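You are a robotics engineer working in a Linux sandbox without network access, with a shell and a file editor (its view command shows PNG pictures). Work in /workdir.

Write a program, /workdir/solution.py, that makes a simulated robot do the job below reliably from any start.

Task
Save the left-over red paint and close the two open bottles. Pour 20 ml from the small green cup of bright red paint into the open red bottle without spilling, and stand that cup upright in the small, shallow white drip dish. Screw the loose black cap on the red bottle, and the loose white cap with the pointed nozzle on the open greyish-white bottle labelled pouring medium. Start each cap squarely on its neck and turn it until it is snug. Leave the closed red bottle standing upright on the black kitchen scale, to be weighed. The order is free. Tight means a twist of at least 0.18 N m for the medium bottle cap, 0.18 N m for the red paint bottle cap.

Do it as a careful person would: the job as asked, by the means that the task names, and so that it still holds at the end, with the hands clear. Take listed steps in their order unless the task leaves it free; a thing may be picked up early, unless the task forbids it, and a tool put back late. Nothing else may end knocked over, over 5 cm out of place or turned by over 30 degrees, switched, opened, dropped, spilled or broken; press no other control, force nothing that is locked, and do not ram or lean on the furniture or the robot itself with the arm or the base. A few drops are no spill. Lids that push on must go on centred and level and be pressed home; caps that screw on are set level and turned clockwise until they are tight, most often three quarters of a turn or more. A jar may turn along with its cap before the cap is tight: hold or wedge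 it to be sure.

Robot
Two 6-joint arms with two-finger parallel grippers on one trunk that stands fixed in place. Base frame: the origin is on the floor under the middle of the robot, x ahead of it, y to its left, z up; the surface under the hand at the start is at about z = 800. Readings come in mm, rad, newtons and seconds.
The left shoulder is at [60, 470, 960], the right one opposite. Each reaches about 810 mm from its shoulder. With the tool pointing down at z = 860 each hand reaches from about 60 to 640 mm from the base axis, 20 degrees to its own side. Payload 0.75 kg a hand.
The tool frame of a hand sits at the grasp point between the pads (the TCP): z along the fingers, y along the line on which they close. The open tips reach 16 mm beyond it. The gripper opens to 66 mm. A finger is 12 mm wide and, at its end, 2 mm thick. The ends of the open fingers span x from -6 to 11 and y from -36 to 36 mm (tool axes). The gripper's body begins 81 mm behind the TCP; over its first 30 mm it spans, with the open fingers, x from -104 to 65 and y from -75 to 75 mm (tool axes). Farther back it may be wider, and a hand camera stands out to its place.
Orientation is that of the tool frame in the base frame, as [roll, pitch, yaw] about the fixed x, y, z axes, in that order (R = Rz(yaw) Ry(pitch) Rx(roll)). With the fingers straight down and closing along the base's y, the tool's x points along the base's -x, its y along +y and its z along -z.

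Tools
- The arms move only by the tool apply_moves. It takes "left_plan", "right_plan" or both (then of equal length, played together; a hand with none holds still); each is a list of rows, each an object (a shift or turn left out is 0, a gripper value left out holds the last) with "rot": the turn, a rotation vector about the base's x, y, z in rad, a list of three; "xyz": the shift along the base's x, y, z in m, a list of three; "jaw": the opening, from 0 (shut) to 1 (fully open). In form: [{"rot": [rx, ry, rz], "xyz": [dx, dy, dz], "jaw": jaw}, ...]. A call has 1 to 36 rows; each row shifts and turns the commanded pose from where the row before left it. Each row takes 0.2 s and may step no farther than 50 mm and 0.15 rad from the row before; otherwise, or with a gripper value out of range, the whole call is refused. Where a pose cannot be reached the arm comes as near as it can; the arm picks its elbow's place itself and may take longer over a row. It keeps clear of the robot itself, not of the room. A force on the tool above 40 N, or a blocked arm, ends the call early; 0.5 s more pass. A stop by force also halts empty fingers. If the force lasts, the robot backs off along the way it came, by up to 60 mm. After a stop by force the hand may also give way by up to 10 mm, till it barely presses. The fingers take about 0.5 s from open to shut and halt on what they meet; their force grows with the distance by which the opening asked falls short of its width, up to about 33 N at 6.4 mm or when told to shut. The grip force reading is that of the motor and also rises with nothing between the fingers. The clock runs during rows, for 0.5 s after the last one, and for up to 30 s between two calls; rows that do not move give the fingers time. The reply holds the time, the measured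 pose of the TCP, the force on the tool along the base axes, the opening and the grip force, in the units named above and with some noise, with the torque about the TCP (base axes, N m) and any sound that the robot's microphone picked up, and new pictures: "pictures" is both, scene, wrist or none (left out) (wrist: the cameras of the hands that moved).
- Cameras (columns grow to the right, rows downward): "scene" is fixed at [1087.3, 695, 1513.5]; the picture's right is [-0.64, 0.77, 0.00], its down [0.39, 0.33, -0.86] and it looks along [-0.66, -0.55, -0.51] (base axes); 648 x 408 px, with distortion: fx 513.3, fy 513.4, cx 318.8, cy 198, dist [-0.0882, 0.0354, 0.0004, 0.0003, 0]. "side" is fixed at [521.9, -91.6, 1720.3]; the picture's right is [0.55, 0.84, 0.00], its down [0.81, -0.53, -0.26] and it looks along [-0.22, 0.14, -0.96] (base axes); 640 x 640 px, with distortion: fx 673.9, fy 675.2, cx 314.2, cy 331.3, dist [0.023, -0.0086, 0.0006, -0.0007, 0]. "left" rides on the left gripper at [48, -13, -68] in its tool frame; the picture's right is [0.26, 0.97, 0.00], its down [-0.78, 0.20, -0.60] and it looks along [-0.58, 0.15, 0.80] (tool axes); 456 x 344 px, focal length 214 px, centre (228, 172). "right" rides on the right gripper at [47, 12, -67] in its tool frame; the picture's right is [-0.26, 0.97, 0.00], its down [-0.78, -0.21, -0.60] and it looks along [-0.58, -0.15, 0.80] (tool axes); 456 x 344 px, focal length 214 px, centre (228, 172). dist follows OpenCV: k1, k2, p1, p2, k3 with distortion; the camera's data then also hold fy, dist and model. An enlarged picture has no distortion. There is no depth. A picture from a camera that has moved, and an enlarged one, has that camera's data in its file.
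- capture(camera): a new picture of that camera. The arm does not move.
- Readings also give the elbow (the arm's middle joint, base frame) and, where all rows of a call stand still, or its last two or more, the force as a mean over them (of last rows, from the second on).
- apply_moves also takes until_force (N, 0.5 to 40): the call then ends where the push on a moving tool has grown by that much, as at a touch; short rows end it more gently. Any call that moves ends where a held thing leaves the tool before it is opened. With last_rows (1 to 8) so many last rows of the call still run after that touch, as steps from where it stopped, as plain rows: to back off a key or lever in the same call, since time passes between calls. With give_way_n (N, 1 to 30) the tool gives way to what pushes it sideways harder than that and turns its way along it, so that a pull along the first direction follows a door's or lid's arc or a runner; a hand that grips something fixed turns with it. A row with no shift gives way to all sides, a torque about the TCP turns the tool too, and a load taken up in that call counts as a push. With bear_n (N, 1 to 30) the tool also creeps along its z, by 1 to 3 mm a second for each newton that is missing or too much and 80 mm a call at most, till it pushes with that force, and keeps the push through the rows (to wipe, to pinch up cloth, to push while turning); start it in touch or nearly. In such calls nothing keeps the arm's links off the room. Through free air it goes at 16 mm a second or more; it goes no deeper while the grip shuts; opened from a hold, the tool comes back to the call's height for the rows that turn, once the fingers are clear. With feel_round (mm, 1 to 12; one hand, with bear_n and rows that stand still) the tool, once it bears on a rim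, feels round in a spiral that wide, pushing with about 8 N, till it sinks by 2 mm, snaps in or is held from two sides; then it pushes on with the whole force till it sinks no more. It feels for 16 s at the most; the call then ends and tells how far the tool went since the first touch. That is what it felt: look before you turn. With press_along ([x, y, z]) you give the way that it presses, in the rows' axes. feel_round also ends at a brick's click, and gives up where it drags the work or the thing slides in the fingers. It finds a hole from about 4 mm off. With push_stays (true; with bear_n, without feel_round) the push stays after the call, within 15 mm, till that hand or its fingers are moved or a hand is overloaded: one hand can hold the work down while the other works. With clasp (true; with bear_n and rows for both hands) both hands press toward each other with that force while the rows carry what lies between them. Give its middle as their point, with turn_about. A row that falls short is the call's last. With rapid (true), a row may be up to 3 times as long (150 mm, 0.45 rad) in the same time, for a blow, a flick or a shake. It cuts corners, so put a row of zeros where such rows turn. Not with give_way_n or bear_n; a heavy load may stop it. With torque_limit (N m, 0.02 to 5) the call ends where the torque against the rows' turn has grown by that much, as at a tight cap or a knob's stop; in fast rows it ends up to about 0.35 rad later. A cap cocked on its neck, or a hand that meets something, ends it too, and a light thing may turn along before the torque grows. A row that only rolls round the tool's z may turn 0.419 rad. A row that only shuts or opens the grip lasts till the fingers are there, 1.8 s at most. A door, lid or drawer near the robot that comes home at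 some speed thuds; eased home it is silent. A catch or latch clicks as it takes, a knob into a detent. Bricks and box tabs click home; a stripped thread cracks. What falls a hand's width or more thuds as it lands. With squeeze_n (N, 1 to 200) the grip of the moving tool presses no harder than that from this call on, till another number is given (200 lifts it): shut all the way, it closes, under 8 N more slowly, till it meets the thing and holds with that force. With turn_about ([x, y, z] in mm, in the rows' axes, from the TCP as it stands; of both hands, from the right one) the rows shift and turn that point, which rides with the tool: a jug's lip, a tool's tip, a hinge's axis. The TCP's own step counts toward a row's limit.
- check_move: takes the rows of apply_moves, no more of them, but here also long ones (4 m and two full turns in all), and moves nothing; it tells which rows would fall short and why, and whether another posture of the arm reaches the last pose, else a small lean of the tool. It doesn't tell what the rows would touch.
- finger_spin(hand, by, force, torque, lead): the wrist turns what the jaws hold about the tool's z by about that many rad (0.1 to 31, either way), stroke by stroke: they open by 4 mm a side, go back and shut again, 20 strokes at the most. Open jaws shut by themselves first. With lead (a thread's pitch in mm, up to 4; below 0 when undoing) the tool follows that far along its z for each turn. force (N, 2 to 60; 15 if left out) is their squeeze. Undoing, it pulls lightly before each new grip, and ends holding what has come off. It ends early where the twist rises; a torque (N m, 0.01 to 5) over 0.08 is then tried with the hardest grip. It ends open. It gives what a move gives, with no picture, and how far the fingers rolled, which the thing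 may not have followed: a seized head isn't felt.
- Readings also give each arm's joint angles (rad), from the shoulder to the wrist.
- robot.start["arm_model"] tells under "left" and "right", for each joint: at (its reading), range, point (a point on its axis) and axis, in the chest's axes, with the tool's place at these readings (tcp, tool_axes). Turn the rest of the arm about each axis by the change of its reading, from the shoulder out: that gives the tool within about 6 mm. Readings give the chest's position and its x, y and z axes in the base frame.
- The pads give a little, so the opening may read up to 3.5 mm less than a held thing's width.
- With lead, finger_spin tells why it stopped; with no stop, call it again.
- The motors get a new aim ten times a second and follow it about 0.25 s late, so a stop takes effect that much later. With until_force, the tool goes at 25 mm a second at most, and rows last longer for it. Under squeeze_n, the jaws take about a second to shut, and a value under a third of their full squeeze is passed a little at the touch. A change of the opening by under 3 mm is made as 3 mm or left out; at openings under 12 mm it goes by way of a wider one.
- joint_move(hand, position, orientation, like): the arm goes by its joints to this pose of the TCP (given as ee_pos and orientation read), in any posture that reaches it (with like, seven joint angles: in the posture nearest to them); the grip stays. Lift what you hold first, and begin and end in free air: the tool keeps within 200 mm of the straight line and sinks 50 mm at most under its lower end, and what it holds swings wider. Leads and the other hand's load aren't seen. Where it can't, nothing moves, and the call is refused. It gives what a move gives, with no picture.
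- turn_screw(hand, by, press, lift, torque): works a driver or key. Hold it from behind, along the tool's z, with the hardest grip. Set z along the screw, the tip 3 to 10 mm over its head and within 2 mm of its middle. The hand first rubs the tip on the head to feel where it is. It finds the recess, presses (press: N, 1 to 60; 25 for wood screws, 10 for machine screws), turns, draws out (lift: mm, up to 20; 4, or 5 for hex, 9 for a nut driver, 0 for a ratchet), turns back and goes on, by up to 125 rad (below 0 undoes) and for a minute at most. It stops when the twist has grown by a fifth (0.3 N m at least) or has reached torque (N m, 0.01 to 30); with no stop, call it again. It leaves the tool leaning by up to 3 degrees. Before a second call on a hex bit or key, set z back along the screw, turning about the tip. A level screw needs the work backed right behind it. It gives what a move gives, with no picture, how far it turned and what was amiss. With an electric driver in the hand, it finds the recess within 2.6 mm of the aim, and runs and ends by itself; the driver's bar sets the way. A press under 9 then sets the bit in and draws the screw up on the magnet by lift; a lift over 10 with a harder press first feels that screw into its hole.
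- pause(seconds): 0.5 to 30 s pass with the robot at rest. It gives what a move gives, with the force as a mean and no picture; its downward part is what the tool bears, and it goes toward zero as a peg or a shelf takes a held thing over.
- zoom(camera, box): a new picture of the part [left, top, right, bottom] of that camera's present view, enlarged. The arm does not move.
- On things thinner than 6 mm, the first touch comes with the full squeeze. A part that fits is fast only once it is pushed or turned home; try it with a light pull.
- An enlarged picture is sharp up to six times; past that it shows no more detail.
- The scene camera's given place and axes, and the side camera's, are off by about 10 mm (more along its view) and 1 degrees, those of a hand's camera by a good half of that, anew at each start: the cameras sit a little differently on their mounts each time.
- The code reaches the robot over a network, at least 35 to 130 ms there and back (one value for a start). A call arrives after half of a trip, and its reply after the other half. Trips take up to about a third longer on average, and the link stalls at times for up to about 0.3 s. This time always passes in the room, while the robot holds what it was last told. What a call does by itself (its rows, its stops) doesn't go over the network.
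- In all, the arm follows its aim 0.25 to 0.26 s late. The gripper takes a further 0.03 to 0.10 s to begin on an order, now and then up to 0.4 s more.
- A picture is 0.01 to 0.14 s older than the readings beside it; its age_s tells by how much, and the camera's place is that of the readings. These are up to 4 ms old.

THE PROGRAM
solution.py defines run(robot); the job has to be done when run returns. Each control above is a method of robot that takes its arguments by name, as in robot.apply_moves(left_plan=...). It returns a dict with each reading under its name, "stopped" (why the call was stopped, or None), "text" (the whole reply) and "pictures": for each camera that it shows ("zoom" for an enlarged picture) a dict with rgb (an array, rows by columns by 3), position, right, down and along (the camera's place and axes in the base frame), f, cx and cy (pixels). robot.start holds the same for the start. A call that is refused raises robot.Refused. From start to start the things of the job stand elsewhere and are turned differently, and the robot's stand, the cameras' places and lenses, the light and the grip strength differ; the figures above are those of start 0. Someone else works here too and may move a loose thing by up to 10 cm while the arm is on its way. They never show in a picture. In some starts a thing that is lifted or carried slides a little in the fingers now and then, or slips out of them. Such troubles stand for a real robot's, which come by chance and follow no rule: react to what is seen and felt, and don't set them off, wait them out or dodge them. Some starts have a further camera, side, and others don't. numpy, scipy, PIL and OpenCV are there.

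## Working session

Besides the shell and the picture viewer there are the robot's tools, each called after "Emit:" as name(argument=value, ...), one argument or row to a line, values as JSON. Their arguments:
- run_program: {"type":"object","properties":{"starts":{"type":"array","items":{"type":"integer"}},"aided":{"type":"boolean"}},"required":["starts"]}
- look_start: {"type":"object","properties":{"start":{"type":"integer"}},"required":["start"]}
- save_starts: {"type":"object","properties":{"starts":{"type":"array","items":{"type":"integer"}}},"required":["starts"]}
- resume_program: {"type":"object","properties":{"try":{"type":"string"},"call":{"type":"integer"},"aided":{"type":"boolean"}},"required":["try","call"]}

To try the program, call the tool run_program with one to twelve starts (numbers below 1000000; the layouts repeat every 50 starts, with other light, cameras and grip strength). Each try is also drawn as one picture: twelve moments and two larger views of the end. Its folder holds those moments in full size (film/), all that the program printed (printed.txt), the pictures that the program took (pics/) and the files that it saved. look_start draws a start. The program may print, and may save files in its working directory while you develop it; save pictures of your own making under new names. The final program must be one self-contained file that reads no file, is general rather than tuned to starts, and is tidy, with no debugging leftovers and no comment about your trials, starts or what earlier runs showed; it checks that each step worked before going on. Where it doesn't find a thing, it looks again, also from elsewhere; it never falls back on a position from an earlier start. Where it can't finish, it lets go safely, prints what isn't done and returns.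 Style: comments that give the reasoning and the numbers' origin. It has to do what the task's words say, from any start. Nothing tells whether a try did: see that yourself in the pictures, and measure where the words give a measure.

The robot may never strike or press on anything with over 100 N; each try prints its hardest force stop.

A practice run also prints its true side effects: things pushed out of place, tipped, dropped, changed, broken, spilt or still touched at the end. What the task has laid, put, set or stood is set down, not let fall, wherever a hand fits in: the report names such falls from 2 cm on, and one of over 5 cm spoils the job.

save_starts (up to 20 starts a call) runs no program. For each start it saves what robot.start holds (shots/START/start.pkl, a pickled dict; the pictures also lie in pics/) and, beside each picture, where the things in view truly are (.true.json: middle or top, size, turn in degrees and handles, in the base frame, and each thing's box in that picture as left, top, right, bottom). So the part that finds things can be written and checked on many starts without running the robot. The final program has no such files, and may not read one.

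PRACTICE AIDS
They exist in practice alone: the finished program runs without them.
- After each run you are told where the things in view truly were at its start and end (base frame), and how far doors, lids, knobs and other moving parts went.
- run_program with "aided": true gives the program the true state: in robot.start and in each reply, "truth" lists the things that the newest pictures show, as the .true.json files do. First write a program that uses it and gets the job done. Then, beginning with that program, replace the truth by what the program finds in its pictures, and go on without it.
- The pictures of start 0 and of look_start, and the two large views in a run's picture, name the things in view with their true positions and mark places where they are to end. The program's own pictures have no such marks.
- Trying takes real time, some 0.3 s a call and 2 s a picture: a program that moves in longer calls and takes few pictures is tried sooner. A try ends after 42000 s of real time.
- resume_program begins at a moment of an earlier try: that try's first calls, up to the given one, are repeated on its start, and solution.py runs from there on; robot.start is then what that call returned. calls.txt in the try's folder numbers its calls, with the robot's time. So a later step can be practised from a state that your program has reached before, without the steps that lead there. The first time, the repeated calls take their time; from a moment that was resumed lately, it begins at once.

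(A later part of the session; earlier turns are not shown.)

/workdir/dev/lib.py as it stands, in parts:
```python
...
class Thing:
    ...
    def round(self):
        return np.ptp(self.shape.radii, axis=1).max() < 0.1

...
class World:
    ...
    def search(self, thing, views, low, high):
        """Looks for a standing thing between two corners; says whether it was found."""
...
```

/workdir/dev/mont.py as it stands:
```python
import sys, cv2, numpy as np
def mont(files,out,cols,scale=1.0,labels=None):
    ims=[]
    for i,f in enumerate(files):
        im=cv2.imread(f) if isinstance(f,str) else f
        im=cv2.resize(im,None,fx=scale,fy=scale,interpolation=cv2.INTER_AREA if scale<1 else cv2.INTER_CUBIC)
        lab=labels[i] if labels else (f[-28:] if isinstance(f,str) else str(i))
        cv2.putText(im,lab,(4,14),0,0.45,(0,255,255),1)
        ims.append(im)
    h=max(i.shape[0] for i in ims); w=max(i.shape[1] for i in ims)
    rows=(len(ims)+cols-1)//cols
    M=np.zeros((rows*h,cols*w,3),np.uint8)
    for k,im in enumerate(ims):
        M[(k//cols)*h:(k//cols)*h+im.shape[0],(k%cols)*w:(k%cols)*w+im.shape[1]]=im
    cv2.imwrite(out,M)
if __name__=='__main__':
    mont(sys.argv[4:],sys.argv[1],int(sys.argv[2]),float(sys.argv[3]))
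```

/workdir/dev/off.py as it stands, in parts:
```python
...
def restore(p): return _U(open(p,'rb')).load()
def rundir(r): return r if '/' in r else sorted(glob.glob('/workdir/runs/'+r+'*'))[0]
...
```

```bash
cd /workdir; sed -n '/518.9 #326/,/660.4 #422/p' runs/029_start63/notes.txt | cut -c1-170; cat runs/029_start6*/notes.txt | grep -E "bear" | cut -c1-170
```

```text
 518.9 #326 refresh:right,black cap False 
 518.9 #329 measure:black cap,right at [358.2 -95.2 800. ] moved [-0.  -0.2  0. ] [0. 0. 0.] deg tilt 0.0 like 0.57 true-mine [1.8 5.2 0. ] tilt 0 
 525.0 #332   settle right [358. -95. 845.] [-0.6  1.  -0.1] -> [-0.3 -0.6  0.6] 0.3deg n 2 F [-1. -2.  5.]
 534.4 #339   settle right [358. -95. 820.] [-1.4 -0.2 -0.8] -> [-1.6 -1.5 -0.8] 0.2deg n 6 F [-8. -8.  3.]
 537.2 #340 jaws: right (0, 15) -> 35.0 F 15.0 
 540.5 #342   settle right [361. -92. 841.] [0.  1.2 3.8] -> [-0.9 -0.5 -2.6] 0.4deg n 1 F [ 6.  6. -6.]
 540.5 #342 take:black cap  
 543.9 #343   settle right [362. -92. 994.] [0.5 0.3 1.3] -> [0.5 0.3 1.3] 0.1deg n 0 F [ 0.  1. -8.]
 553.1 #345   settle right [279.  -1. 994.] [-0.8 -1.   0.1] -> [-0.8 -1.   0.1] 0.4deg n 0 F [ -5. -12.  -4.]
 553.1 #345 carry:right  
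 553.1 #349 measure_held:black cap,right at [282.5   3.1 972.9] moved [ 0.9 -0.3  0.2] [-0.9 -1.5 -0. ] deg tilt 2.1 like 0.37 true-mine [0.8 4.8 0.2] tilt 1 
 557.4 #350   settle right [ 274. -101.  994.] [ 0.5 -2.5  0.1] -> [ 0.5 -2.5  0.1] 0.5deg n 0 F [10. 16.  3.]
 560.6 #351   settle right [ 274. -101.  841.] [-1.3  1.4 -0.8] -> [-1.3  1.4 -0.8] 0.5deg n 0 F [0. 2. 6.]
 560.6 #351 carry:right  
 560.6 #354 refresh:right False 
 560.6 #357 measure_held:black cap,right at [ 278.5 -101.2  821.2] moved [ 0.2  0.  -0.4] [-0.2 -1.3 -0. ] deg tilt 1.4 like 0.44 true-mine [ 1.7  4.2 -0.1] tilt 2 
 566.7 #360   settle right [278. -99. 813.] [1.5 2.  3.3] -> [ 0.5 -0.3 -0.9] 0.7deg n 2 F [-4. -7.  3.]
 570.0 #362   settle right [278. -99. 805.] [-1.7 -0.8 -0.9] -> [0.1 0.1 0.9] 0.3deg n 1 F [3. 2. 5.]
 573.6 #364 jaws: right (66.0,) -> 65.8 F 0.1 
 584.1 #367 release:right  
 584.1 #367 put:right  
 585.7 #368 jaws: left (66.0,) -> 66.1 F 0.0 
 596.9 #372 release:left  
 596.9 #380 ===== 3 close the red bottle
 605.6 #381 jaws: left (66.0,) -> 66.1 F 0.1 
 613.4 #383   settle left [268.  73. 891.] [-0.9 -0.1  1.7] -> [-0.9 -0.1  1.7] 0.4deg n 0 F [-3.  6.  8.]
 613.4 #386 search:medium bottle False [ 466. -259.  800.]  
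 613.4 #386 refresh:left,red bottle False 
 613.4 #389 measure:red bottle,left at [299.1  13.7 800. ] moved [-0.   0.8  0. ] [0. 0. 0.] deg tilt 0.0 like 0.43 true-mine [ 0.9  5.3 -0.7] tilt 0 
 622.8 #394   settle left [275.  60. 890.] [-1.  -1.5  1.1] -> [-0.8  0.4 -0.2] 0.4deg n 4 F [-4.  5.  7.]
 630.1 #399   settle left [295.  22. 886.] [-0.6 -0.7  2.4] -> [-0.4  0.5  0.5] 0.5deg n 4 F [-2.  5.  6.]
 631.8 #400 jaws: left (0, 28) -> 51.0 F 30.6 
 634.3 #402 jaws: right (66.0,) -> 65.8 F 0.1 
 640.1 #404   settle right [277. -98. 860.] [-3.5 -0.7 -0.6] -> [ 0.5 -0.6 -1.1] 0.3deg n 1 F [ -7. -12.  -1.]
 640.1 #407 refresh:right,black cap False 
 640.1 #410 measure:black cap,right at [277.9 -98.8 800. ] moved [ 1.  -0.6  0. ] [0. 0. 0.] deg tilt 0.0 like 0.55 true-mine [2.1 4.8 0. ] tilt 0 
 645.1 #412   settle right [278. -99. 845.] [-6.4 -2.2 -3.8] -> [ 0.  -0.9  0.6] 0.5deg n 1 F [-0. -1.  3.]
 654.6 #419   settle right [278. -99. 820.] [ 0.6 -2.1 -3.3] -> [0.5 1.4 1.2] 0.3deg n 6 F [3. 4. 4.]
 657.2 #420 jaws: right (0, 15) -> 34.7 F 14.8 
 660.4 #422   settle right [ 277. -100.  838.] [-0.  -0.7  3.2] -> [ 0.4 -0.2 -0.1] 0.2deg n 1 F [ 1.  2. -9.]
 550.9 #335   bear right [6] {} moved [ 0.4  0.1 -0.2] z 967.2 rolled -0.00 T [0.16, -0.08, 0.0] None
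 559.1 #336   bear right [6] {'feel_round': 4} moved [-2.8 -1.7 -9.8] z 957.4 rolled 0.01 T [-0.42, 0.25, 0.02]  hand): it sank and bears again, or is held fr
 564.8 #337   bear right [5.  2.5] {'torque_limit': 0.3} moved [-0.5 -0.3 -2. ] z 955.4 rolled 2.50 T [-0.23, 0.37, 0.07] None
 572.2 #339   bear right [5.   2.89] {'torque_limit': 0.3} moved [-0.8  1.3 -2.2] z 953.2 rolled 2.22 T [-0.31, 0.11, -0.1]  hand): the torque grew by the amount asked; t
 721.0 #436   bear right [6] {} moved [-0.3 -0.6 -8.8] z 968.8 rolled 0.00 T [-0.86, 0.34, 0.04] None
 727.0 #437   bear right [5.  2.5] {'torque_limit': 0.3} moved [-0.3 -0.5 -1.9] z 966.9 rolled 2.51 T [-0.14, -0.14, 0.07] None
 734.9 #439   bear right [5.  2.9] {'torque_limit': 0.3} moved [-0.7  0.8 -2.5] z 964.4 rolled 2.21 T [-0.43, 0.32, -0.11]  hand): the torque grew by the amount asked; t
 559.2 #329   bear right [6] {} moved [-1.  -0.3 -6.9] z 960.6 rolled 0.00 T [-0.53, 0.3, 0.03] None
 565.0 #330   bear right [5.  2.5] {'torque_limit': 0.3} moved [ 0.2  0.2 -1.8] z 958.8 rolled 2.50 T [-0.71, 0.33, 0.03] None
 572.5 #332   bear right [5.  2.9] {'torque_limit': 0.3} moved [ 0.2 -1.2 -2.5] z 956.3 rolled 2.22 T [-0.28, 0.04, -0.01]  hand): the torque grew by the amount asked; t
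 853.5 #521   bear right [6] {} moved [ 0.1 -0.  -0. ] z 978.4 rolled -0.00 T [-0.37, 0.26, -0.01] None
 870.5 #522   bear right [6] {'feel_round': 4} moved [2.9 3.5 0.6] z 979.0 rolled 0.04 T [-0.06, -0.34, -0.04] None
 901.2 #543   bear right [6] {} moved [-0.2 -0.1 -0.5] z 978.2 rolled -0.00 T [-0.11, 0.28, 0.01] None
 906.4 #544   bear right [6] {'feel_round': 4} moved [ 1.   0.5 -8.2] z 970.0 rolled 0.01 T [-0.24, -0.08, -0.03]  hand): it sank and bears again, or is held fr
 912.4 #545   bear right [5.  2.5] {'torque_limit': 0.3} moved [-1.1 -1.  -2.5] z 967.5 rolled 2.51 T [-0.1, -0.09, 0.08] None
 920.3 #547   bear right [5.   2.88] {'torque_limit': 0.3} moved [-0.4  2.5 -2.3] z 965.2 rolled 2.22 T [-0.35, 0.16, -0.17]  hand): the torque grew by the amount asked; 
 567.6 #368   bear right [6] {} moved [-0.6  0.7 -7.2] z 958.7 rolled -0.00 T [-0.67, 0.25, 0.01] None
 573.5 #369   bear right [5.  2.5] {'torque_limit': 0.3} moved [-0.9 -1.7 -1.9] z 956.8 rolled 2.49 T [0.22, -0.24, 0.07] None
 581.1 #371   bear right [5.   2.91] {'torque_limit': 0.3} moved [-1.4  2.4 -2.1] z 954.6 rolled 2.25 T [0.35, -0.07, -0.13]  hand): the torque grew by the amount asked; 
 786.7 #513   bear right [6] {} moved [ 0.1 -0.2 -6.5] z 971.2 rolled 0.00 T [-0.62, 0.37, -0.03] None
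 792.4 #514   bear right [5.  2.5] {'torque_limit': 0.3} moved [-0.7  0.7 -3. ] z 968.2 rolled 2.49 T [-0.4, -0.03, 0.08] None
 800.0 #516   bear right [5.   2.91] {'torque_limit': 0.3} moved [-0.2  0.3 -2.5] z 965.6 rolled 2.25 T [-0.36, 0.45, -0.26]  hand): the torque grew by the amount asked; 
 697.5 #441   bear right [6] {} moved [ 0.2  0.1 -9.2] z 957.8 rolled -0.00 T [-0.81, 0.19, -0.04] None
 703.3 #442   bear right [5.  2.5] {'torque_limit': 0.3} moved [-0.9 -0.3 -1.9] z 955.9 rolled 2.48 T [-0.25, 0.19, 0.16] None
 711.0 #444   bear right [5.   2.91] {'torque_limit': 0.3} moved [ 0.4 -1.1 -1.9] z 954.0 rolled 2.24 T [0.09, -0.09, 0.08]  hand): the torque grew by the amount asked; t
 964.0 #591   bear right [6] {} moved [ 0.4  0.1 -8.5] z 970.9 rolled -0.00 T [0.23, 0.04, 0.0] None
 970.0 #592   bear right [5.  2.5] {'torque_limit': 0.3} moved [ 1.   1.  -1.9] z 969.0 rolled 2.48 T [-0.54, 0.53, 0.14] None
 978.1 #594   bear right [5.   2.91] {'torque_limit': 0.3} moved [-1.1 -1.4 -1.1] z 967.9 rolled 2.24 T [0.27, -0.47, -0.15]  hand): the torque grew by the amount asked; 
 464.1 #273   bear right [6] {} moved [-0.4 -0.4 -6. ] z 958.1 rolled -0.00 T [-0.64, 0.16, -0.04] None
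 469.9 #274   bear right [5.  2.5] {'torque_limit': 0.3} moved [-0.3 -0.4 -2.3] z 955.8 rolled 2.49 T [-0.62, -0.01, 0.08] None
 478.1 #276   bear right [5.   2.91] {'torque_limit': 0.3} moved [-1.5  1.3 -3.7] z 952.0 rolled 2.40 T [-0.18, 0.08, -0.19]  hand): the torque grew by the amount asked; 
 675.5 #405   bear right [6] {} moved [-0.1 -0.1  0. ] z 978.3 rolled 0.00 T [0.14, -0.34, -0.07] None
 692.7 #406   bear right [6] {'feel_round': 4} moved [ 3.6  2.8 -0.4] z 977.9 rolled 0.02 T [-0.24, -0.59, -0.09] None
 731.5 #437   bear right [6] {} moved [-0.2 -0.1 -0. ] z 978.1 rolled -0.00 T [0.43, -0.28, -0.04] None
 737.1 #438   bear right [6] {'feel_round': 4} moved [ 2.8  1.6 -9.3] z 968.8 rolled 0.01 T [-0.29, 0.46, 0.06]  hand): it sank and bears again, or is held fr
 743.0 #439   bear right [5.  2.5] {'torque_limit': 0.3} moved [ 0.1  0.3 -2.4] z 966.4 rolled 2.49 T [-0.23, 0.4, 0.1] None
 750.5 #441   bear right [5.   2.89] {'torque_limit': 0.3} moved [ 0.6  0.1 -1.7] z 964.7 rolled 2.30 T [-0.27, 0.46, -0.19]  hand): the torque grew by the amount asked; 
 447.8 #276   bear right [6] {} moved [ 0.3  0.6 -3.5] z 958.7 rolled -0.00 T [-0.16, -0.21, -0.02] None
 453.6 #277   bear right [5.  2.5] {'torque_limit': 0.3} moved [-0.6  0.6 -1.8] z 956.8 rolled 2.49 T [0.07, -0.01, 0.05] None
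 461.2 #279   bear right [5.   2.91] {'torque_limit': 0.3} moved [-0.1 -1.5 -1.5] z 955.4 rolled 2.25 T [0.09, -0.09, -0.03]  hand): the torque grew by the amount asked; 
 816.3 #509   bear right [6] {} moved [-0.2 -0.1 -5.4] z 968.3 rolled -0.00 T [-0.77, 0.23, -0.06] None
 822.3 #510   bear right [5.  2.5] {'torque_limit': 0.3} moved [-0.7 -0.2 -1.6] z 966.7 rolled 2.49 T [-0.02, -0.12, 0.07] None
 830.2 #512   bear right [5.   2.91] {'torque_limit': 0.3} moved [ 0.5 -0.7 -1.8] z 964.9 rolled 2.23 T [-0.13, 0.39, 0.08]  hand): the torque grew by the amount asked; t
```

```bash
cd /workdir/dev; cat > mv2.py <<'E'
from off import *
M=restore(rundir(sys.argv[1])+'/moves.pkl'); a,b=map(int,sys.argv[2].split('-')); prev={}
for m in M:
    c0=prev.get(m['arm'],m['cmd']); prev[m['arm']]=m['cmd']
    if a<=m['call']<=b: print(m['call'],m['arm'][0],'%2d'%m['n'],m['pose'].p.round(1),'dcmd',((m['cmd']-c0)*1000).round().astype(int),'dq',((m['q']-m['q0'])*1000).round().astype(int),'cmd-q',((m['cmd']-m['q'])*1000).round().astype(int))
E
python3 mv2.py 029_start63 330-343; python3 mv2.py 029_start63 410-421; python3 - <<'E'
import re,glob,numpy as np
R=[]
for f in glob.glob('/workdir/runs/02[89]*/notes.txt'):
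    for l in open(f):
        m=re.search(r'settle (\w+) \[(.*?)\] \[(.*?)\] -> \[(.*?)\] (.*?)deg n (\d+)',l)
        if m: R.append((*np.fromstring(m[3],sep=' '),*np.fromstring(m[4],sep=' '),int(m[6])))
R=np.array(R); print(len(R),np.bincount(R[:,-1].astype(int)))
for n in range(7):
    s=R[R[:,-1]==n]; e=np.hypot(s[:,3],s[:,4]); print(n,len(s),'xy',np.percentile(e,[50,90,100]).round(1),'z',np.percentile(abs(s[:,5]),[50,90,100]).round(1))
E
```

```text
330 r  7 [358.8 -96.1 845.1] dcmd [ -2  21  18   3 -33 -15] dq [ -4  23  13   1 -24  -8] cmd-q [-2 -7  0  3 -8 -7]
331 r  3 [358.8 -96.2 844.8] dcmd [ 3  0  0  2 -2 -2] dq [ 0  1  0  0  0 -7] cmd-q [  1  -7   0   4 -11  -2]
332 r  3 [358.5 -94.5 844.4] dcmd [ 2  0  0  1 -3  7] dq [ 0  1  0  7 -7  0] cmd-q [ 3 -8  0 -1 -7  5]
333 r  7 [359.6 -95.  820.8] dcmd [  2  39  25 -10 -63   5] dq [  1  38  21  -9 -62   7] cmd-q [ 4 -7  4 -2 -8  3]
334 r  3 [357.6 -96.6 817.5] dcmd [ 1  0  3  4  0 -6] dq [ 1  0 12  2 -8 -5] cmd-q [ 4 -7 -5  1  0  2]
335 r  3 [356.6 -96.4 817.3] dcmd [  0   0 -13   2  16   5] dq [ 2  1  0 -1  3  1] cmd-q [  2  -8 -17   4  14   6]
336 r  3 [358.4 -94.6 821.1] dcmd [ -6   0 -10   3   8   3] dq [ -3   0 -15   7  14   6] cmd-q [ -1  -9 -12  -1   7   2]
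337 r  3 [359.5 -94.4 820.7] dcmd [  1   0  12  -6 -21  -4] dq [ 0  1  0 -3 -5  1] cmd-q [ 1 -9  0 -3 -9 -3]
338 r  3 [356.7 -96.5 819. ] dcmd [ 4  0  3 -1 17 -4] dq [ 3  0  7 -4  6 -8] cmd-q [ 2 -9 -4  0  3  1]
339 r  3 [359.9 -93.7 820.8] dcmd [ -4   0 -12   3 -16   5] dq [-3  0 -7  5 -9  1] cmd-q [  1 -10  -9  -2  -4   5]
340 r  4 [361.  -92.3 821.1] dcmd [0 0 0 0 0 0] dq [ 1  1 -3 -2 -4  4] cmd-q [  0 -11  -5   0   0   1]
341 r  7 [361.  -93.6 837.3] dcmd [  0 -63 -20   0  52   0] dq [ -1 -24 -17  -1  51   2] cmd-q [  1 -49  -8   1   1   0]
342 r  3 [361.9 -91.9 843.7] dcmd [ 1 -8  1  1 -7  0] dq [  0 -14   1   2  -2   0] cmd-q [  2 -44  -7   1  -3  -1]
343 r 13 [361.4 -92.2 993.1] dcmd [   0 -139 -292    0  433    0] dq [   0 -140 -284    0  425    0] cmd-q [  2 -43 -15   0   5  -1]
411 r  7 [284.3 -96.6 848.8] dcmd [-17  24  20  -3 -64   0] dq [-11  23   8  -4 -53  10] cmd-q [-1 -7  3  2 -5 -3]
412 r  3 [277.9 -97.9 844.4] dcmd [ 15   0  15   1   0 -13] dq [ 11   1  16   0  -8 -11] cmd-q [ 3 -8  1  2  2 -5]
413 r  7 [277.3 -96.7 823.3] dcmd [ -6  49  16   2 -64   1] dq [  2  43  11   1 -51   1] cmd-q [ -5  -2   7   3 -11  -4]
414 r  3 [277.2 -98.9 818.6] dcmd [ -4   0  13   1 -16   0] dq [ -3   4  12   1 -16  -1] cmd-q [ -6  -6   7   3 -10  -4]
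415 r  3 [ 276.4 -100.4  818. ] dcmd [ -1   0 -12   0  25   1] dq [ 1  0  2 -2  4  5] cmd-q [-8 -7 -7  5 11 -8]
416 r  3 [ 276.7 -101.3  819.6] dcmd [ 0  0 -9  0  6  0] dq [-3 -1 -6  4 15 -5] cmd-q [ -4  -6 -10   1   1  -3]
417 r  3 [277.8 -97.1 820. ] dcmd [  9   0   0  -1 -25   1] dq [  3   1  -3  -1 -16  -1] cmd-q [ 1 -7 -7  1 -8 -1]
418 r  3 [278.4 -98.3 821. ] dcmd [-7  0  0 -2 16 10] dq [-3  0 -5  1 12  2] cmd-q [-3 -7 -3 -2 -4  7]
419 r  3 [ 277.5 -100.2  818.8] dcmd [ 6  0 14 -3 -8 -1] dq [ 1  1  8 -4 -5  3] cmd-q [ 2 -8  3 -1 -7  3]
420 r  4 [ 277.4 -100.1  818.5] dcmd [0 0 0 0 0 0] dq [ 1  0  2 -1 -3  1] cmd-q [ 1 -8  1  0 -3  2]
421 r  7 [277.4 -99.4 835.3] dcmd [  0 -68 -26   0  53   0] dq [  2 -32 -14  -3  43   7] cmd-q [ -1 -44 -12   2   6  -5]
695 [362 161  57  49  29   7  30]
0 362 xy [0.9 1.8 3.4] z [0.7 2.1 3.9]
1 161 xy [0.7 1.4 2.9] z [0.7 1.9 3.2]
2 57 xy [0.6 1.4 2.5] z [0.3 1.4 4.4]
3 49 xy [0.6 1.4 2.4] z [0.6 2.5 4.1]
4 29 xy [0.6 0.9 1.5] z [0.5 1.2 3.3]
5 7 xy [0.7 0.8 0.9] z [0.2 0.9 1.6]
6 30 xy [1.1 1.7 5.2] z [ 0.6  2.1 11.8]
```

```bash
cd /workdir; grep -H "n 6 F" runs/02[89]*/notes.txt | sed 's/runs.//; s/.notes.txt//' | cut -c1-150
```

```text
028_start0: 351.2 #227   settle left [272.  31. 813.] [-0.5 -0.8  0.7] -> [0.6 1.4 0.9] 0.2deg n 6 F [-2.  2. -0.]
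028_start0: 360.5 #234   settle left [272.  31. 805.] [ 0.   1.4 -0.4] -> [-0.3 -1.4 -1.5] 0.6deg n 6 F [-5. 12. -3.]
028_start0: 396.0 #257   settle left [250.  78. 890.] [ 0.3 -1.6  3.4] -> [0.3 0.3 0.3] 0.7deg n 6 F [ 0. -6.  7.]
028_start0: 525.9 #330   settle left [272.  26. 916.] [ 0.5  1.5 -1.3] -> [-0.7  2.  -1.7] 0.3deg n 6 F [-8. 16. -2.]
028_start7: 176.8 #82   settle left [390.  41. 875.] [-0.  -1.   0.8] -> [-0.1  0.2  0.3] 0.3deg n 6 F [-15.  17.  -3.]
028_start7: 186.5 #89   settle left [390.  41. 833.] [ 0.4 -1.3  2.4] -> [-0.1 -1.1 -1.7] 1.0deg n 6 F [-13.  18.  -0.]
028_start7: 285.5 #178   settle left [407.  21. 805.] [-0.9  1.4 -3.3] -> [ 0.4  1.4 -1.1] 0.2deg n 6 F [-13.  20.  -2.]
028_start7: 323.9 #208   settle left [407.  20. 875.] [1.  0.  3.9] -> [ 0.2 -0.6  0.5] 0.4deg n 6 F [-15.  19.  -4.]
028_start7: 465.6 #326   settle left [382.  24. 835.] [-1.1 -0.8  0.2] -> [-0.1 -0.7  0.7] 0.8deg n 6 F [-0.  4.  1.]
029_start60: 318.0 #180   settle left [433.  71. 805.] [-1.   2.7 -2.6] -> [-1.1  0.1  1.1] 0.3deg n 6 F [-5.  5.  2.]
029_start60: 614.2 #366   settle left [275.  28. 973.] [-0.  -2.1  2.7] -> [ 0.2  0.6 -2.4] 0.3deg n 6 F [ 2. -5. -4.]
029_start61: 437.8 #249   settle left [399. 250. 988.] [-1.4  0.1 -4. ] -> [ 0.3 -0.4  0.3] 0.6deg n 6 F [ 14. -10.   3.]
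029_start61: 621.5 #363   settle left [278.  28. 916.] [-0.5 -2.1  0.1] -> [ 0.2  0.2 -0.5] 0.1deg n 6 F [-3.  7.  1.]
029_start61: 747.5 #451   settle right [ 396. -110.  813.] [ 0.6 -0.8  0.2] -> [0.  0.3 3. ] 0.1deg n 6 F [5. 7. 4.]
029_start62: 123.4 #44   settle left [319. -56. 973.] [ 2.8 -2.2  7.3] -> [-0.4  1.2  0.6] 0.5deg n 6 F [ 2. -5.  6.]
029_start62: 156.0 #67   settle left [398. 247. 831.] [ 1.2 -3.8  2.3] -> [-1.3 -1.   1.2] 0.4deg n 6 F [ 2. -0.  2.]
029_start62: 198.6 #93   settle left [379.  45. 833.] [-1.1 -0.7  2. ] -> [ 0.3 -0.   0.4] 0.4deg n 6 F [ 4. -4.  6.]
029_start62: 371.8 #239   settle left [275.  29. 813.] [ 0.1  1.5 -0.2] -> [ 0.9 -1.3  2.1] 0.2deg n 6 F [  9. -15.  -2.]
029_start62: 414.6 #269   settle left [272.  37. 886.] [1.2 0.2 0.7] -> [ 0.1 -0.3 -0.3] 0.2deg n 6 F [  2.  -6. -12.]
029_start63: 159.1 #66   settle left [401. 294. 831.] [ 0.1  0.5 -1.7] -> [0.1 0.  0.4] 0.4deg n 6 F [-0.  0.  3.]
029_start63: 211.8 #98   settle left [396.  98. 833.] [-1.9  0.2 -0.6] -> [ 0.4 -0.3  0.8] 0.5deg n 6 F [-10.  10.   2.]
029_start63: 469.3 #292   settle left [298.  21. 805.] [ 0.5 -1.5  2. ] -> [-0.5  0.7 -0.6] 0.2deg n 6 F [-7. 14. -4.]
029_start63: 508.1 #318   settle left [293.  25. 886.] [-0.1 -1.1 -1.9] -> [1.1 1.  0.5] 0.6deg n 6 F [-4.  6.  5.]
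029_start63: 534.4 #339   settle right [358. -95. 820.] [-1.4 -0.2 -0.8] -> [-1.6 -1.5 -0.8] 0.2deg n 6 F [-8. -8.  3.]
029_start63: 654.6 #419   settle right [278. -99. 820.] [ 0.6 -2.1 -3.3] -> [0.5 1.4 1.2] 0.3deg n 6 F [3. 4. 4.]
029_start63: 858.1 #531   settle right [418. -79. 805.] [-1.1 -2.   0.7] -> [1.2 0.6 0.1] 0.7deg n 6 F [-11. -11.  -6.]
029_start64: 128.6 #46   settle left [418. -67. 918.] [-0.5  0.9  1.2] -> [-1.4  0.3  0.3] 0.5deg n 6 F [-6.  7.  0.]
029_start64: 704.9 #414   settle right [ 482. -159. 1006.] [ 7.6 -0.9  6.8] -> [ 4.   3.4 11.8] 2.3deg n 6 F [-21. -14.  -9.]
029_start65: 299.4 #177   settle left [552. 245. 809.] [ 1.3 -0.3  0.5] -> [-1.   0.5  0.5] 0.1deg n 6 F [-7.  3.  1.]
029_start65: 655.7 #414   settle right [ 367. -149.  820.] [-0.7  1.2 -2.2] -> [ 1.2 -0.1  0.6] 0.8deg n 6 F [-1. -1.  2.]
```

```bash
cd /workdir; sed -n '/===== 5/,$p' runs/029_start64/notes.txt | grep -v "search\|refresh\|release\|jaws" | cut -c1-170 | tail -32;  sed -n '/#49[0-9] /,$p' runs/029_start61/notes.txt | grep -v "search\|refresh\|release\|jaws" | cut -c1-170 | tail -28
```

```text
 617.9 #371 measure:medium bottle,left at [ 484.2 -158.4  800. ] moved [-0.1  0.6  0. ] [0. 0. 0.] deg tilt 0.0 like 0.34 true-mine [-4.2 11.4  0. ] tilt 0 
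 621.3 #372   settle left [ 453. -112.  890.] [ 0.5 -0.2  1.1] -> [ 0.5 -0.2  1.1] 0.7deg n 0 F [-10.  14.   6.]
 623.7 #373   settle left [ 479. -151.  886.] [0.  0.  0.7] -> [0.  0.  0.7] 0.5deg n 0 F [-12.  19.   6.]
 632.7 #378   settle right [ 373. -259.  884.] [-2.5 -1.9 -5.9] -> [1.9 0.2 1.4] 0.6deg n 1 F [-2. -1.  3.]
 632.7 #384 measure:white cap,right at [ 372.3 -259.4  800. ] moved [-0.2 -0.1  0. ] [0. 0. 0.] deg tilt 0.0 like 0.39 true-mine [-2.3  9.4 -0.8] tilt 0 
 636.3 #385   settle right [ 372. -259.  869.] [-0.5 -0.5 -0.8] -> [-0.5 -0.5 -0.8] 0.4deg n 0 F [3. 2. 6.]
 638.8 #386   settle right [ 372. -259.  820.] [ 0.6  0.4 -0.3] -> [ 0.6  0.4 -0.3] 0.1deg n 0 F [2. 2. 7.]
 643.0 #388   settle right [ 372. -260.  838.] [-2.1 -1.1  0.5] -> [-2.1 -1.1  0.5] 0.1deg n 0 F [ -3.  -2. -10.]
 643.0 #388 take:white cap  
 646.6 #389   settle right [ 374. -259. 1005.] [-0.9 -0.1 -1.5] -> [-0.9 -0.1 -1.5] 0.6deg n 0 F [ -1.  -2. -11.]
 652.9 #390   settle right [ 417. -211. 1005.] [ 1.5 -0.3  0.9] -> [ 1.5 -0.3  0.9] 0.4deg n 0 F [-12.  -9.  -4.]
 659.1 #391   settle right [ 461. -163. 1005.] [-0.4  0.2  2.2] -> [-0.4  0.2  2.2] 0.3deg n 0 F [-21. -17.  -9.]
 659.1 #391 carry:right  
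 659.1 #395 measure_held:white cap,right at [ 460.6 -162.2  984.1] moved [ 0.6 -0.5  0.4] [0.1 1.  0. ] deg tilt 0.6 like 0.26 true-mine [-4.9 11.2  0.1] tilt 1 
 659.1 #398 measure:medium bottle,right at [ 485.  -160.   800.5] moved [-1.9 -0.2  0.6] [0.5 0.7 0. ] deg tilt 0.3 like 0.31 true-mine [-4.2 11.7 -0.5] tilt 0 
 665.4 #400   settle right [ 485. -159.  973.] [ 1.5 -2.3  0.2] -> [-0.4 -0.6  1.1] 0.3deg n 1 F [-0.  0.  1.]
 668.6 #402   settle right [ 485. -159.  965.] [-1.5  0.5  2.7] -> [-0.1  0.2 -2.1] 0.3deg n 1 F [17. 12.  3.]
 675.5 #405   bear right [6] {} moved [-0.1 -0.1  0. ] z 978.3 rolled 0.00 T [0.14, -0.34, -0.07] None
 692.7 #406   bear right [6] {'feel_round': 4} moved [ 3.6  2.8 -0.4] z 977.9 rolled 0.02 T [-0.24, -0.59, -0.09] None
 704.9 #414   settle right [ 482. -159. 1006.] [ 7.6 -0.9  6.8] -> [ 4.   3.4 11.8] 2.3deg n 6 F [-21. -14.  -9.]
 711.8 #419   settle right [ 457. -166. 1006.] [ 6.3 -2.8 20.7] -> [-0.5  1.2  3.3] 0.6deg n 4 F [24. 17.  7.]
 711.8 #419 carry:right  
 711.8 #423 measure_held:white cap,right at [ 457.7 -167.7  985.5] moved [-0.   0.4  0.6] [ 1.6 -1.7 -0. ] deg tilt 1.4 like 0.26 true-mine [-5.5 11.2 -1.3] tilt 4 
 711.8 #426 measure:medium bottle,right at [ 482.2 -159.   800.2] moved [-0.5  3.  -0.8] [ 0.6 -0.   0. ] deg tilt 0.3 like 0.32 true-mine [-3.2  9.4  0.8] tilt 1 
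 720.4 #430   settle right [ 482. -160.  972.] [3.4 1.8 7.8] -> [1.9 0.6 4.1] 1.1deg n 3 F [3. 2. 2.]
 725.0 #434   settle right [ 482. -160.  964.] [2.6 1.2 3.3] -> [1.5 0.8 2.4] 0.2deg n 3 F [25. 19.  6.]
 731.5 #437   bear right [6] {} moved [-0.2 -0.1 -0. ] z 978.1 rolled -0.00 T [0.43, -0.28, -0.04] None
 737.1 #438   bear right [6] {'feel_round': 4} moved [ 2.8  1.6 -9.3] z 968.8 rolled 0.01 T [-0.29, 0.46, 0.06]  hand): it sank and bears again, or is held fr
 743.0 #439   bear right [5.  2.5] {'torque_limit': 0.3} moved [ 0.1  0.3 -2.4] z 966.4 rolled 2.49 T [-0.23, 0.4, 0.1] None
 750.5 #441   bear right [5.   2.89] {'torque_limit': 0.3} moved [ 0.6  0.1 -1.7] z 964.7 rolled 2.30 T [-0.27, 0.46, -0.19]  hand): the torque grew by the amount asked; 
 772.6 #452 measure:medium bottle at [ 484.  -163.2  800. ] moved [ 1.4 -4.2  0. ] [0. 0. 0.] deg tilt 0.0 like 0.36 true-mine [ -4.   12.2 -17.1] tilt 0 
 772.6 #452 ===== 6 see that all is still in place
 801.1 #493 measure:white cap,right at [ 367.1 -250.5  800. ] moved [-0.1 -0.2  0. ] [0. 0. 0.] deg tilt 0.0 like 0.34 true-mine [ 2.9  0.5 -0.8] tilt 0 
 809.5 #498   settle right [ 367. -251.  869.] [-2.7 -0.4 -1.5] -> [-0.4  0.3  0.1] 0.5deg n 4 F [-8. -4.  2.]
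 813.1 #500   settle right [ 367. -251.  820.] [-0.1 -1.4 -1. ] -> [-0.1  0.4  0.1] 0.1deg n 1 F [2. 5. 6.]
 818.1 #502   settle right [ 367. -252.  838.] [-0.   0.7  0.5] -> [-0.   0.7  0.5] 0.3deg n 0 F [ -1.  -2. -10.]
 818.1 #502 take:white cap  
 821.8 #503   settle right [ 367. -253. 1005.] [ 0.  -1.8 -1.7] -> [ 0.  -1.8 -1.7] 0.2deg n 0 F [ 1. -1. -9.]
 832.0 #505   settle right [ 370. -122. 1005.] [ 1.3 -0.   1.2] -> [ 1.3 -0.   1.2] 0.5deg n 0 F [-10. -12.  -4.]
 832.0 #505 carry:right  
 832.0 #509 measure_held:white cap,right at [ 367.8 -122.6  985.5] moved [-0.4 -0.3  0.4] [-0.5  0.   0. ] deg tilt 0.8 like 0.33 true-mine [ 0.9  0.4 -1.2] tilt 0 
 832.0 #512 measure:medium bottle,right at [ 394.1 -114.1  800.2] moved [-0.6  0.1  0.3] [ 0.3  0.6 -0. ] deg tilt 0.4 like 0.32 true-mine [ 2.6  1.7 -0.2] tilt 0 
 839.9 #514   settle right [ 395. -113.  972.] [ 0.8 -1.  -0.4] -> [-0.5  0.1 -0.3] 0.1deg n 1 F [-8. -8. -1.]
 846.4 #518   settle right [ 395. -113.  964.] [-0.4  0.7 -1.3] -> [ 0.5 -0.4  2.3] 0.3deg n 3 F [-8. -8. -3.]
 853.5 #521   bear right [6] {} moved [ 0.1 -0.  -0. ] z 978.4 rolled -0.00 T [-0.37, 0.26, -0.01] None
 870.5 #522   bear right [6] {'feel_round': 4} moved [2.9 3.5 0.6] z 979.0 rolled 0.04 T [-0.06, -0.34, -0.04] None
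 874.3 #524   settle right [ 394. -108. 1005.] [0.9 0.8 2.3] -> [0.9 0.8 2.3] 0.3deg n 0 F [-7. -7. -8.]
 877.8 #526   settle right [ 372. -122. 1005.] [ 5.2 -3.5 13. ] -> [-0.5 -0.9  2.8] 0.2deg n 1 F [ -2.  -1. -10.]
 877.8 #526 carry:right  
 877.8 #530 measure_held:white cap,right at [ 371.2 -121.9  984.7] moved [0.4 0.  0.2] [ 0.4 -0.7  0. ] deg tilt 0.5 like 0.29 true-mine [ 1.  -0.1 -0.5] tilt 1 
 877.8 #533 measure:medium bottle,right at [ 394.9 -112.9  801.4] moved [0.3 0.9 1.3] [ 0.1 -0.  -0. ] deg tilt 0.2 like 0.33 true-mine [ 2.   0.6 -1.4] tilt 0 
 888.8 #537   settle right [ 395. -112.  973.] [-0.6 -1.4 12.1] -> [0.4 0.5 0.2] 0.4deg n 3 F [ 2. -0. -6.]
 894.0 #540   settle right [ 395. -112.  965.] [-0.2 -1.4  4.2] -> [0.1 0.4 0.1] 0.2deg n 2 F [10. 12. -0.]
 901.2 #543   bear right [6] {} moved [-0.2 -0.1 -0.5] z 978.2 rolled -0.00 T [-0.11, 0.28, 0.01] None
 906.4 #544   bear right [6] {'feel_round': 4} moved [ 1.   0.5 -8.2] z 970.0 rolled 0.01 T [-0.24, -0.08, -0.03]  hand): it sank and bears again, or is held fr
 912.4 #545   bear right [5.  2.5] {'torque_limit': 0.3} moved [-1.1 -1.  -2.5] z 967.5 rolled 2.51 T [-0.1, -0.09, 0.08] None
 920.3 #547   bear right [5.   2.88] {'torque_limit': 0.3} moved [-0.4  2.5 -2.3] z 965.2 rolled 2.22 T [-0.35, 0.16, -0.17]  hand): the torque grew by the amount asked; 
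 944.2 #558 measure:medium bottle at [ 396.6 -111.5  800. ] moved [0.1 0.1 0. ] [0. 0. 0.] deg tilt 0.0 like 0.38 true-mine [  1.4   1.5 -17.1] tilt 0 
 944.2 #558 ===== 6 see that all is still in place
```

```bash
cd /workdir; ls; ls runs | tail -20; wc -l dev/src/*.py; cat dev/build.sh
```

```text
__pycache__
dev
pics
runs
shots
solution.py
start0
023_start0
023_start12
023_start21
023_start34
023_start45
023_start7
024_start0
025_start0
025_start1
025_start2
026_start0
027_start0
028_start0
028_start7
029_start60
029_start61
029_start62
029_start63
029_start64
029_start65
    20 dev/src/00_head.py
   123 dev/src/10_geom.py
   131 dev/src/20_table.py
   370 dev/src/30_arm.py
   135 dev/src/40_link.py
   123 dev/src/50_shape.py
    84 dev/src/55_things.py
   209 dev/src/60_find.py
    44 dev/src/65_scale.py
   352 dev/src/70_plan.py
   422 dev/src/80_job.py
  2013 total
#!/bin/bash
# build.sh [extra files]: library (+ extras) -> solution.py
cd /workdir; cat dev/src/*.py > dev/lib.py; cat dev/lib.py "$@" > solution.py; python3 -m py_compile solution.py
```

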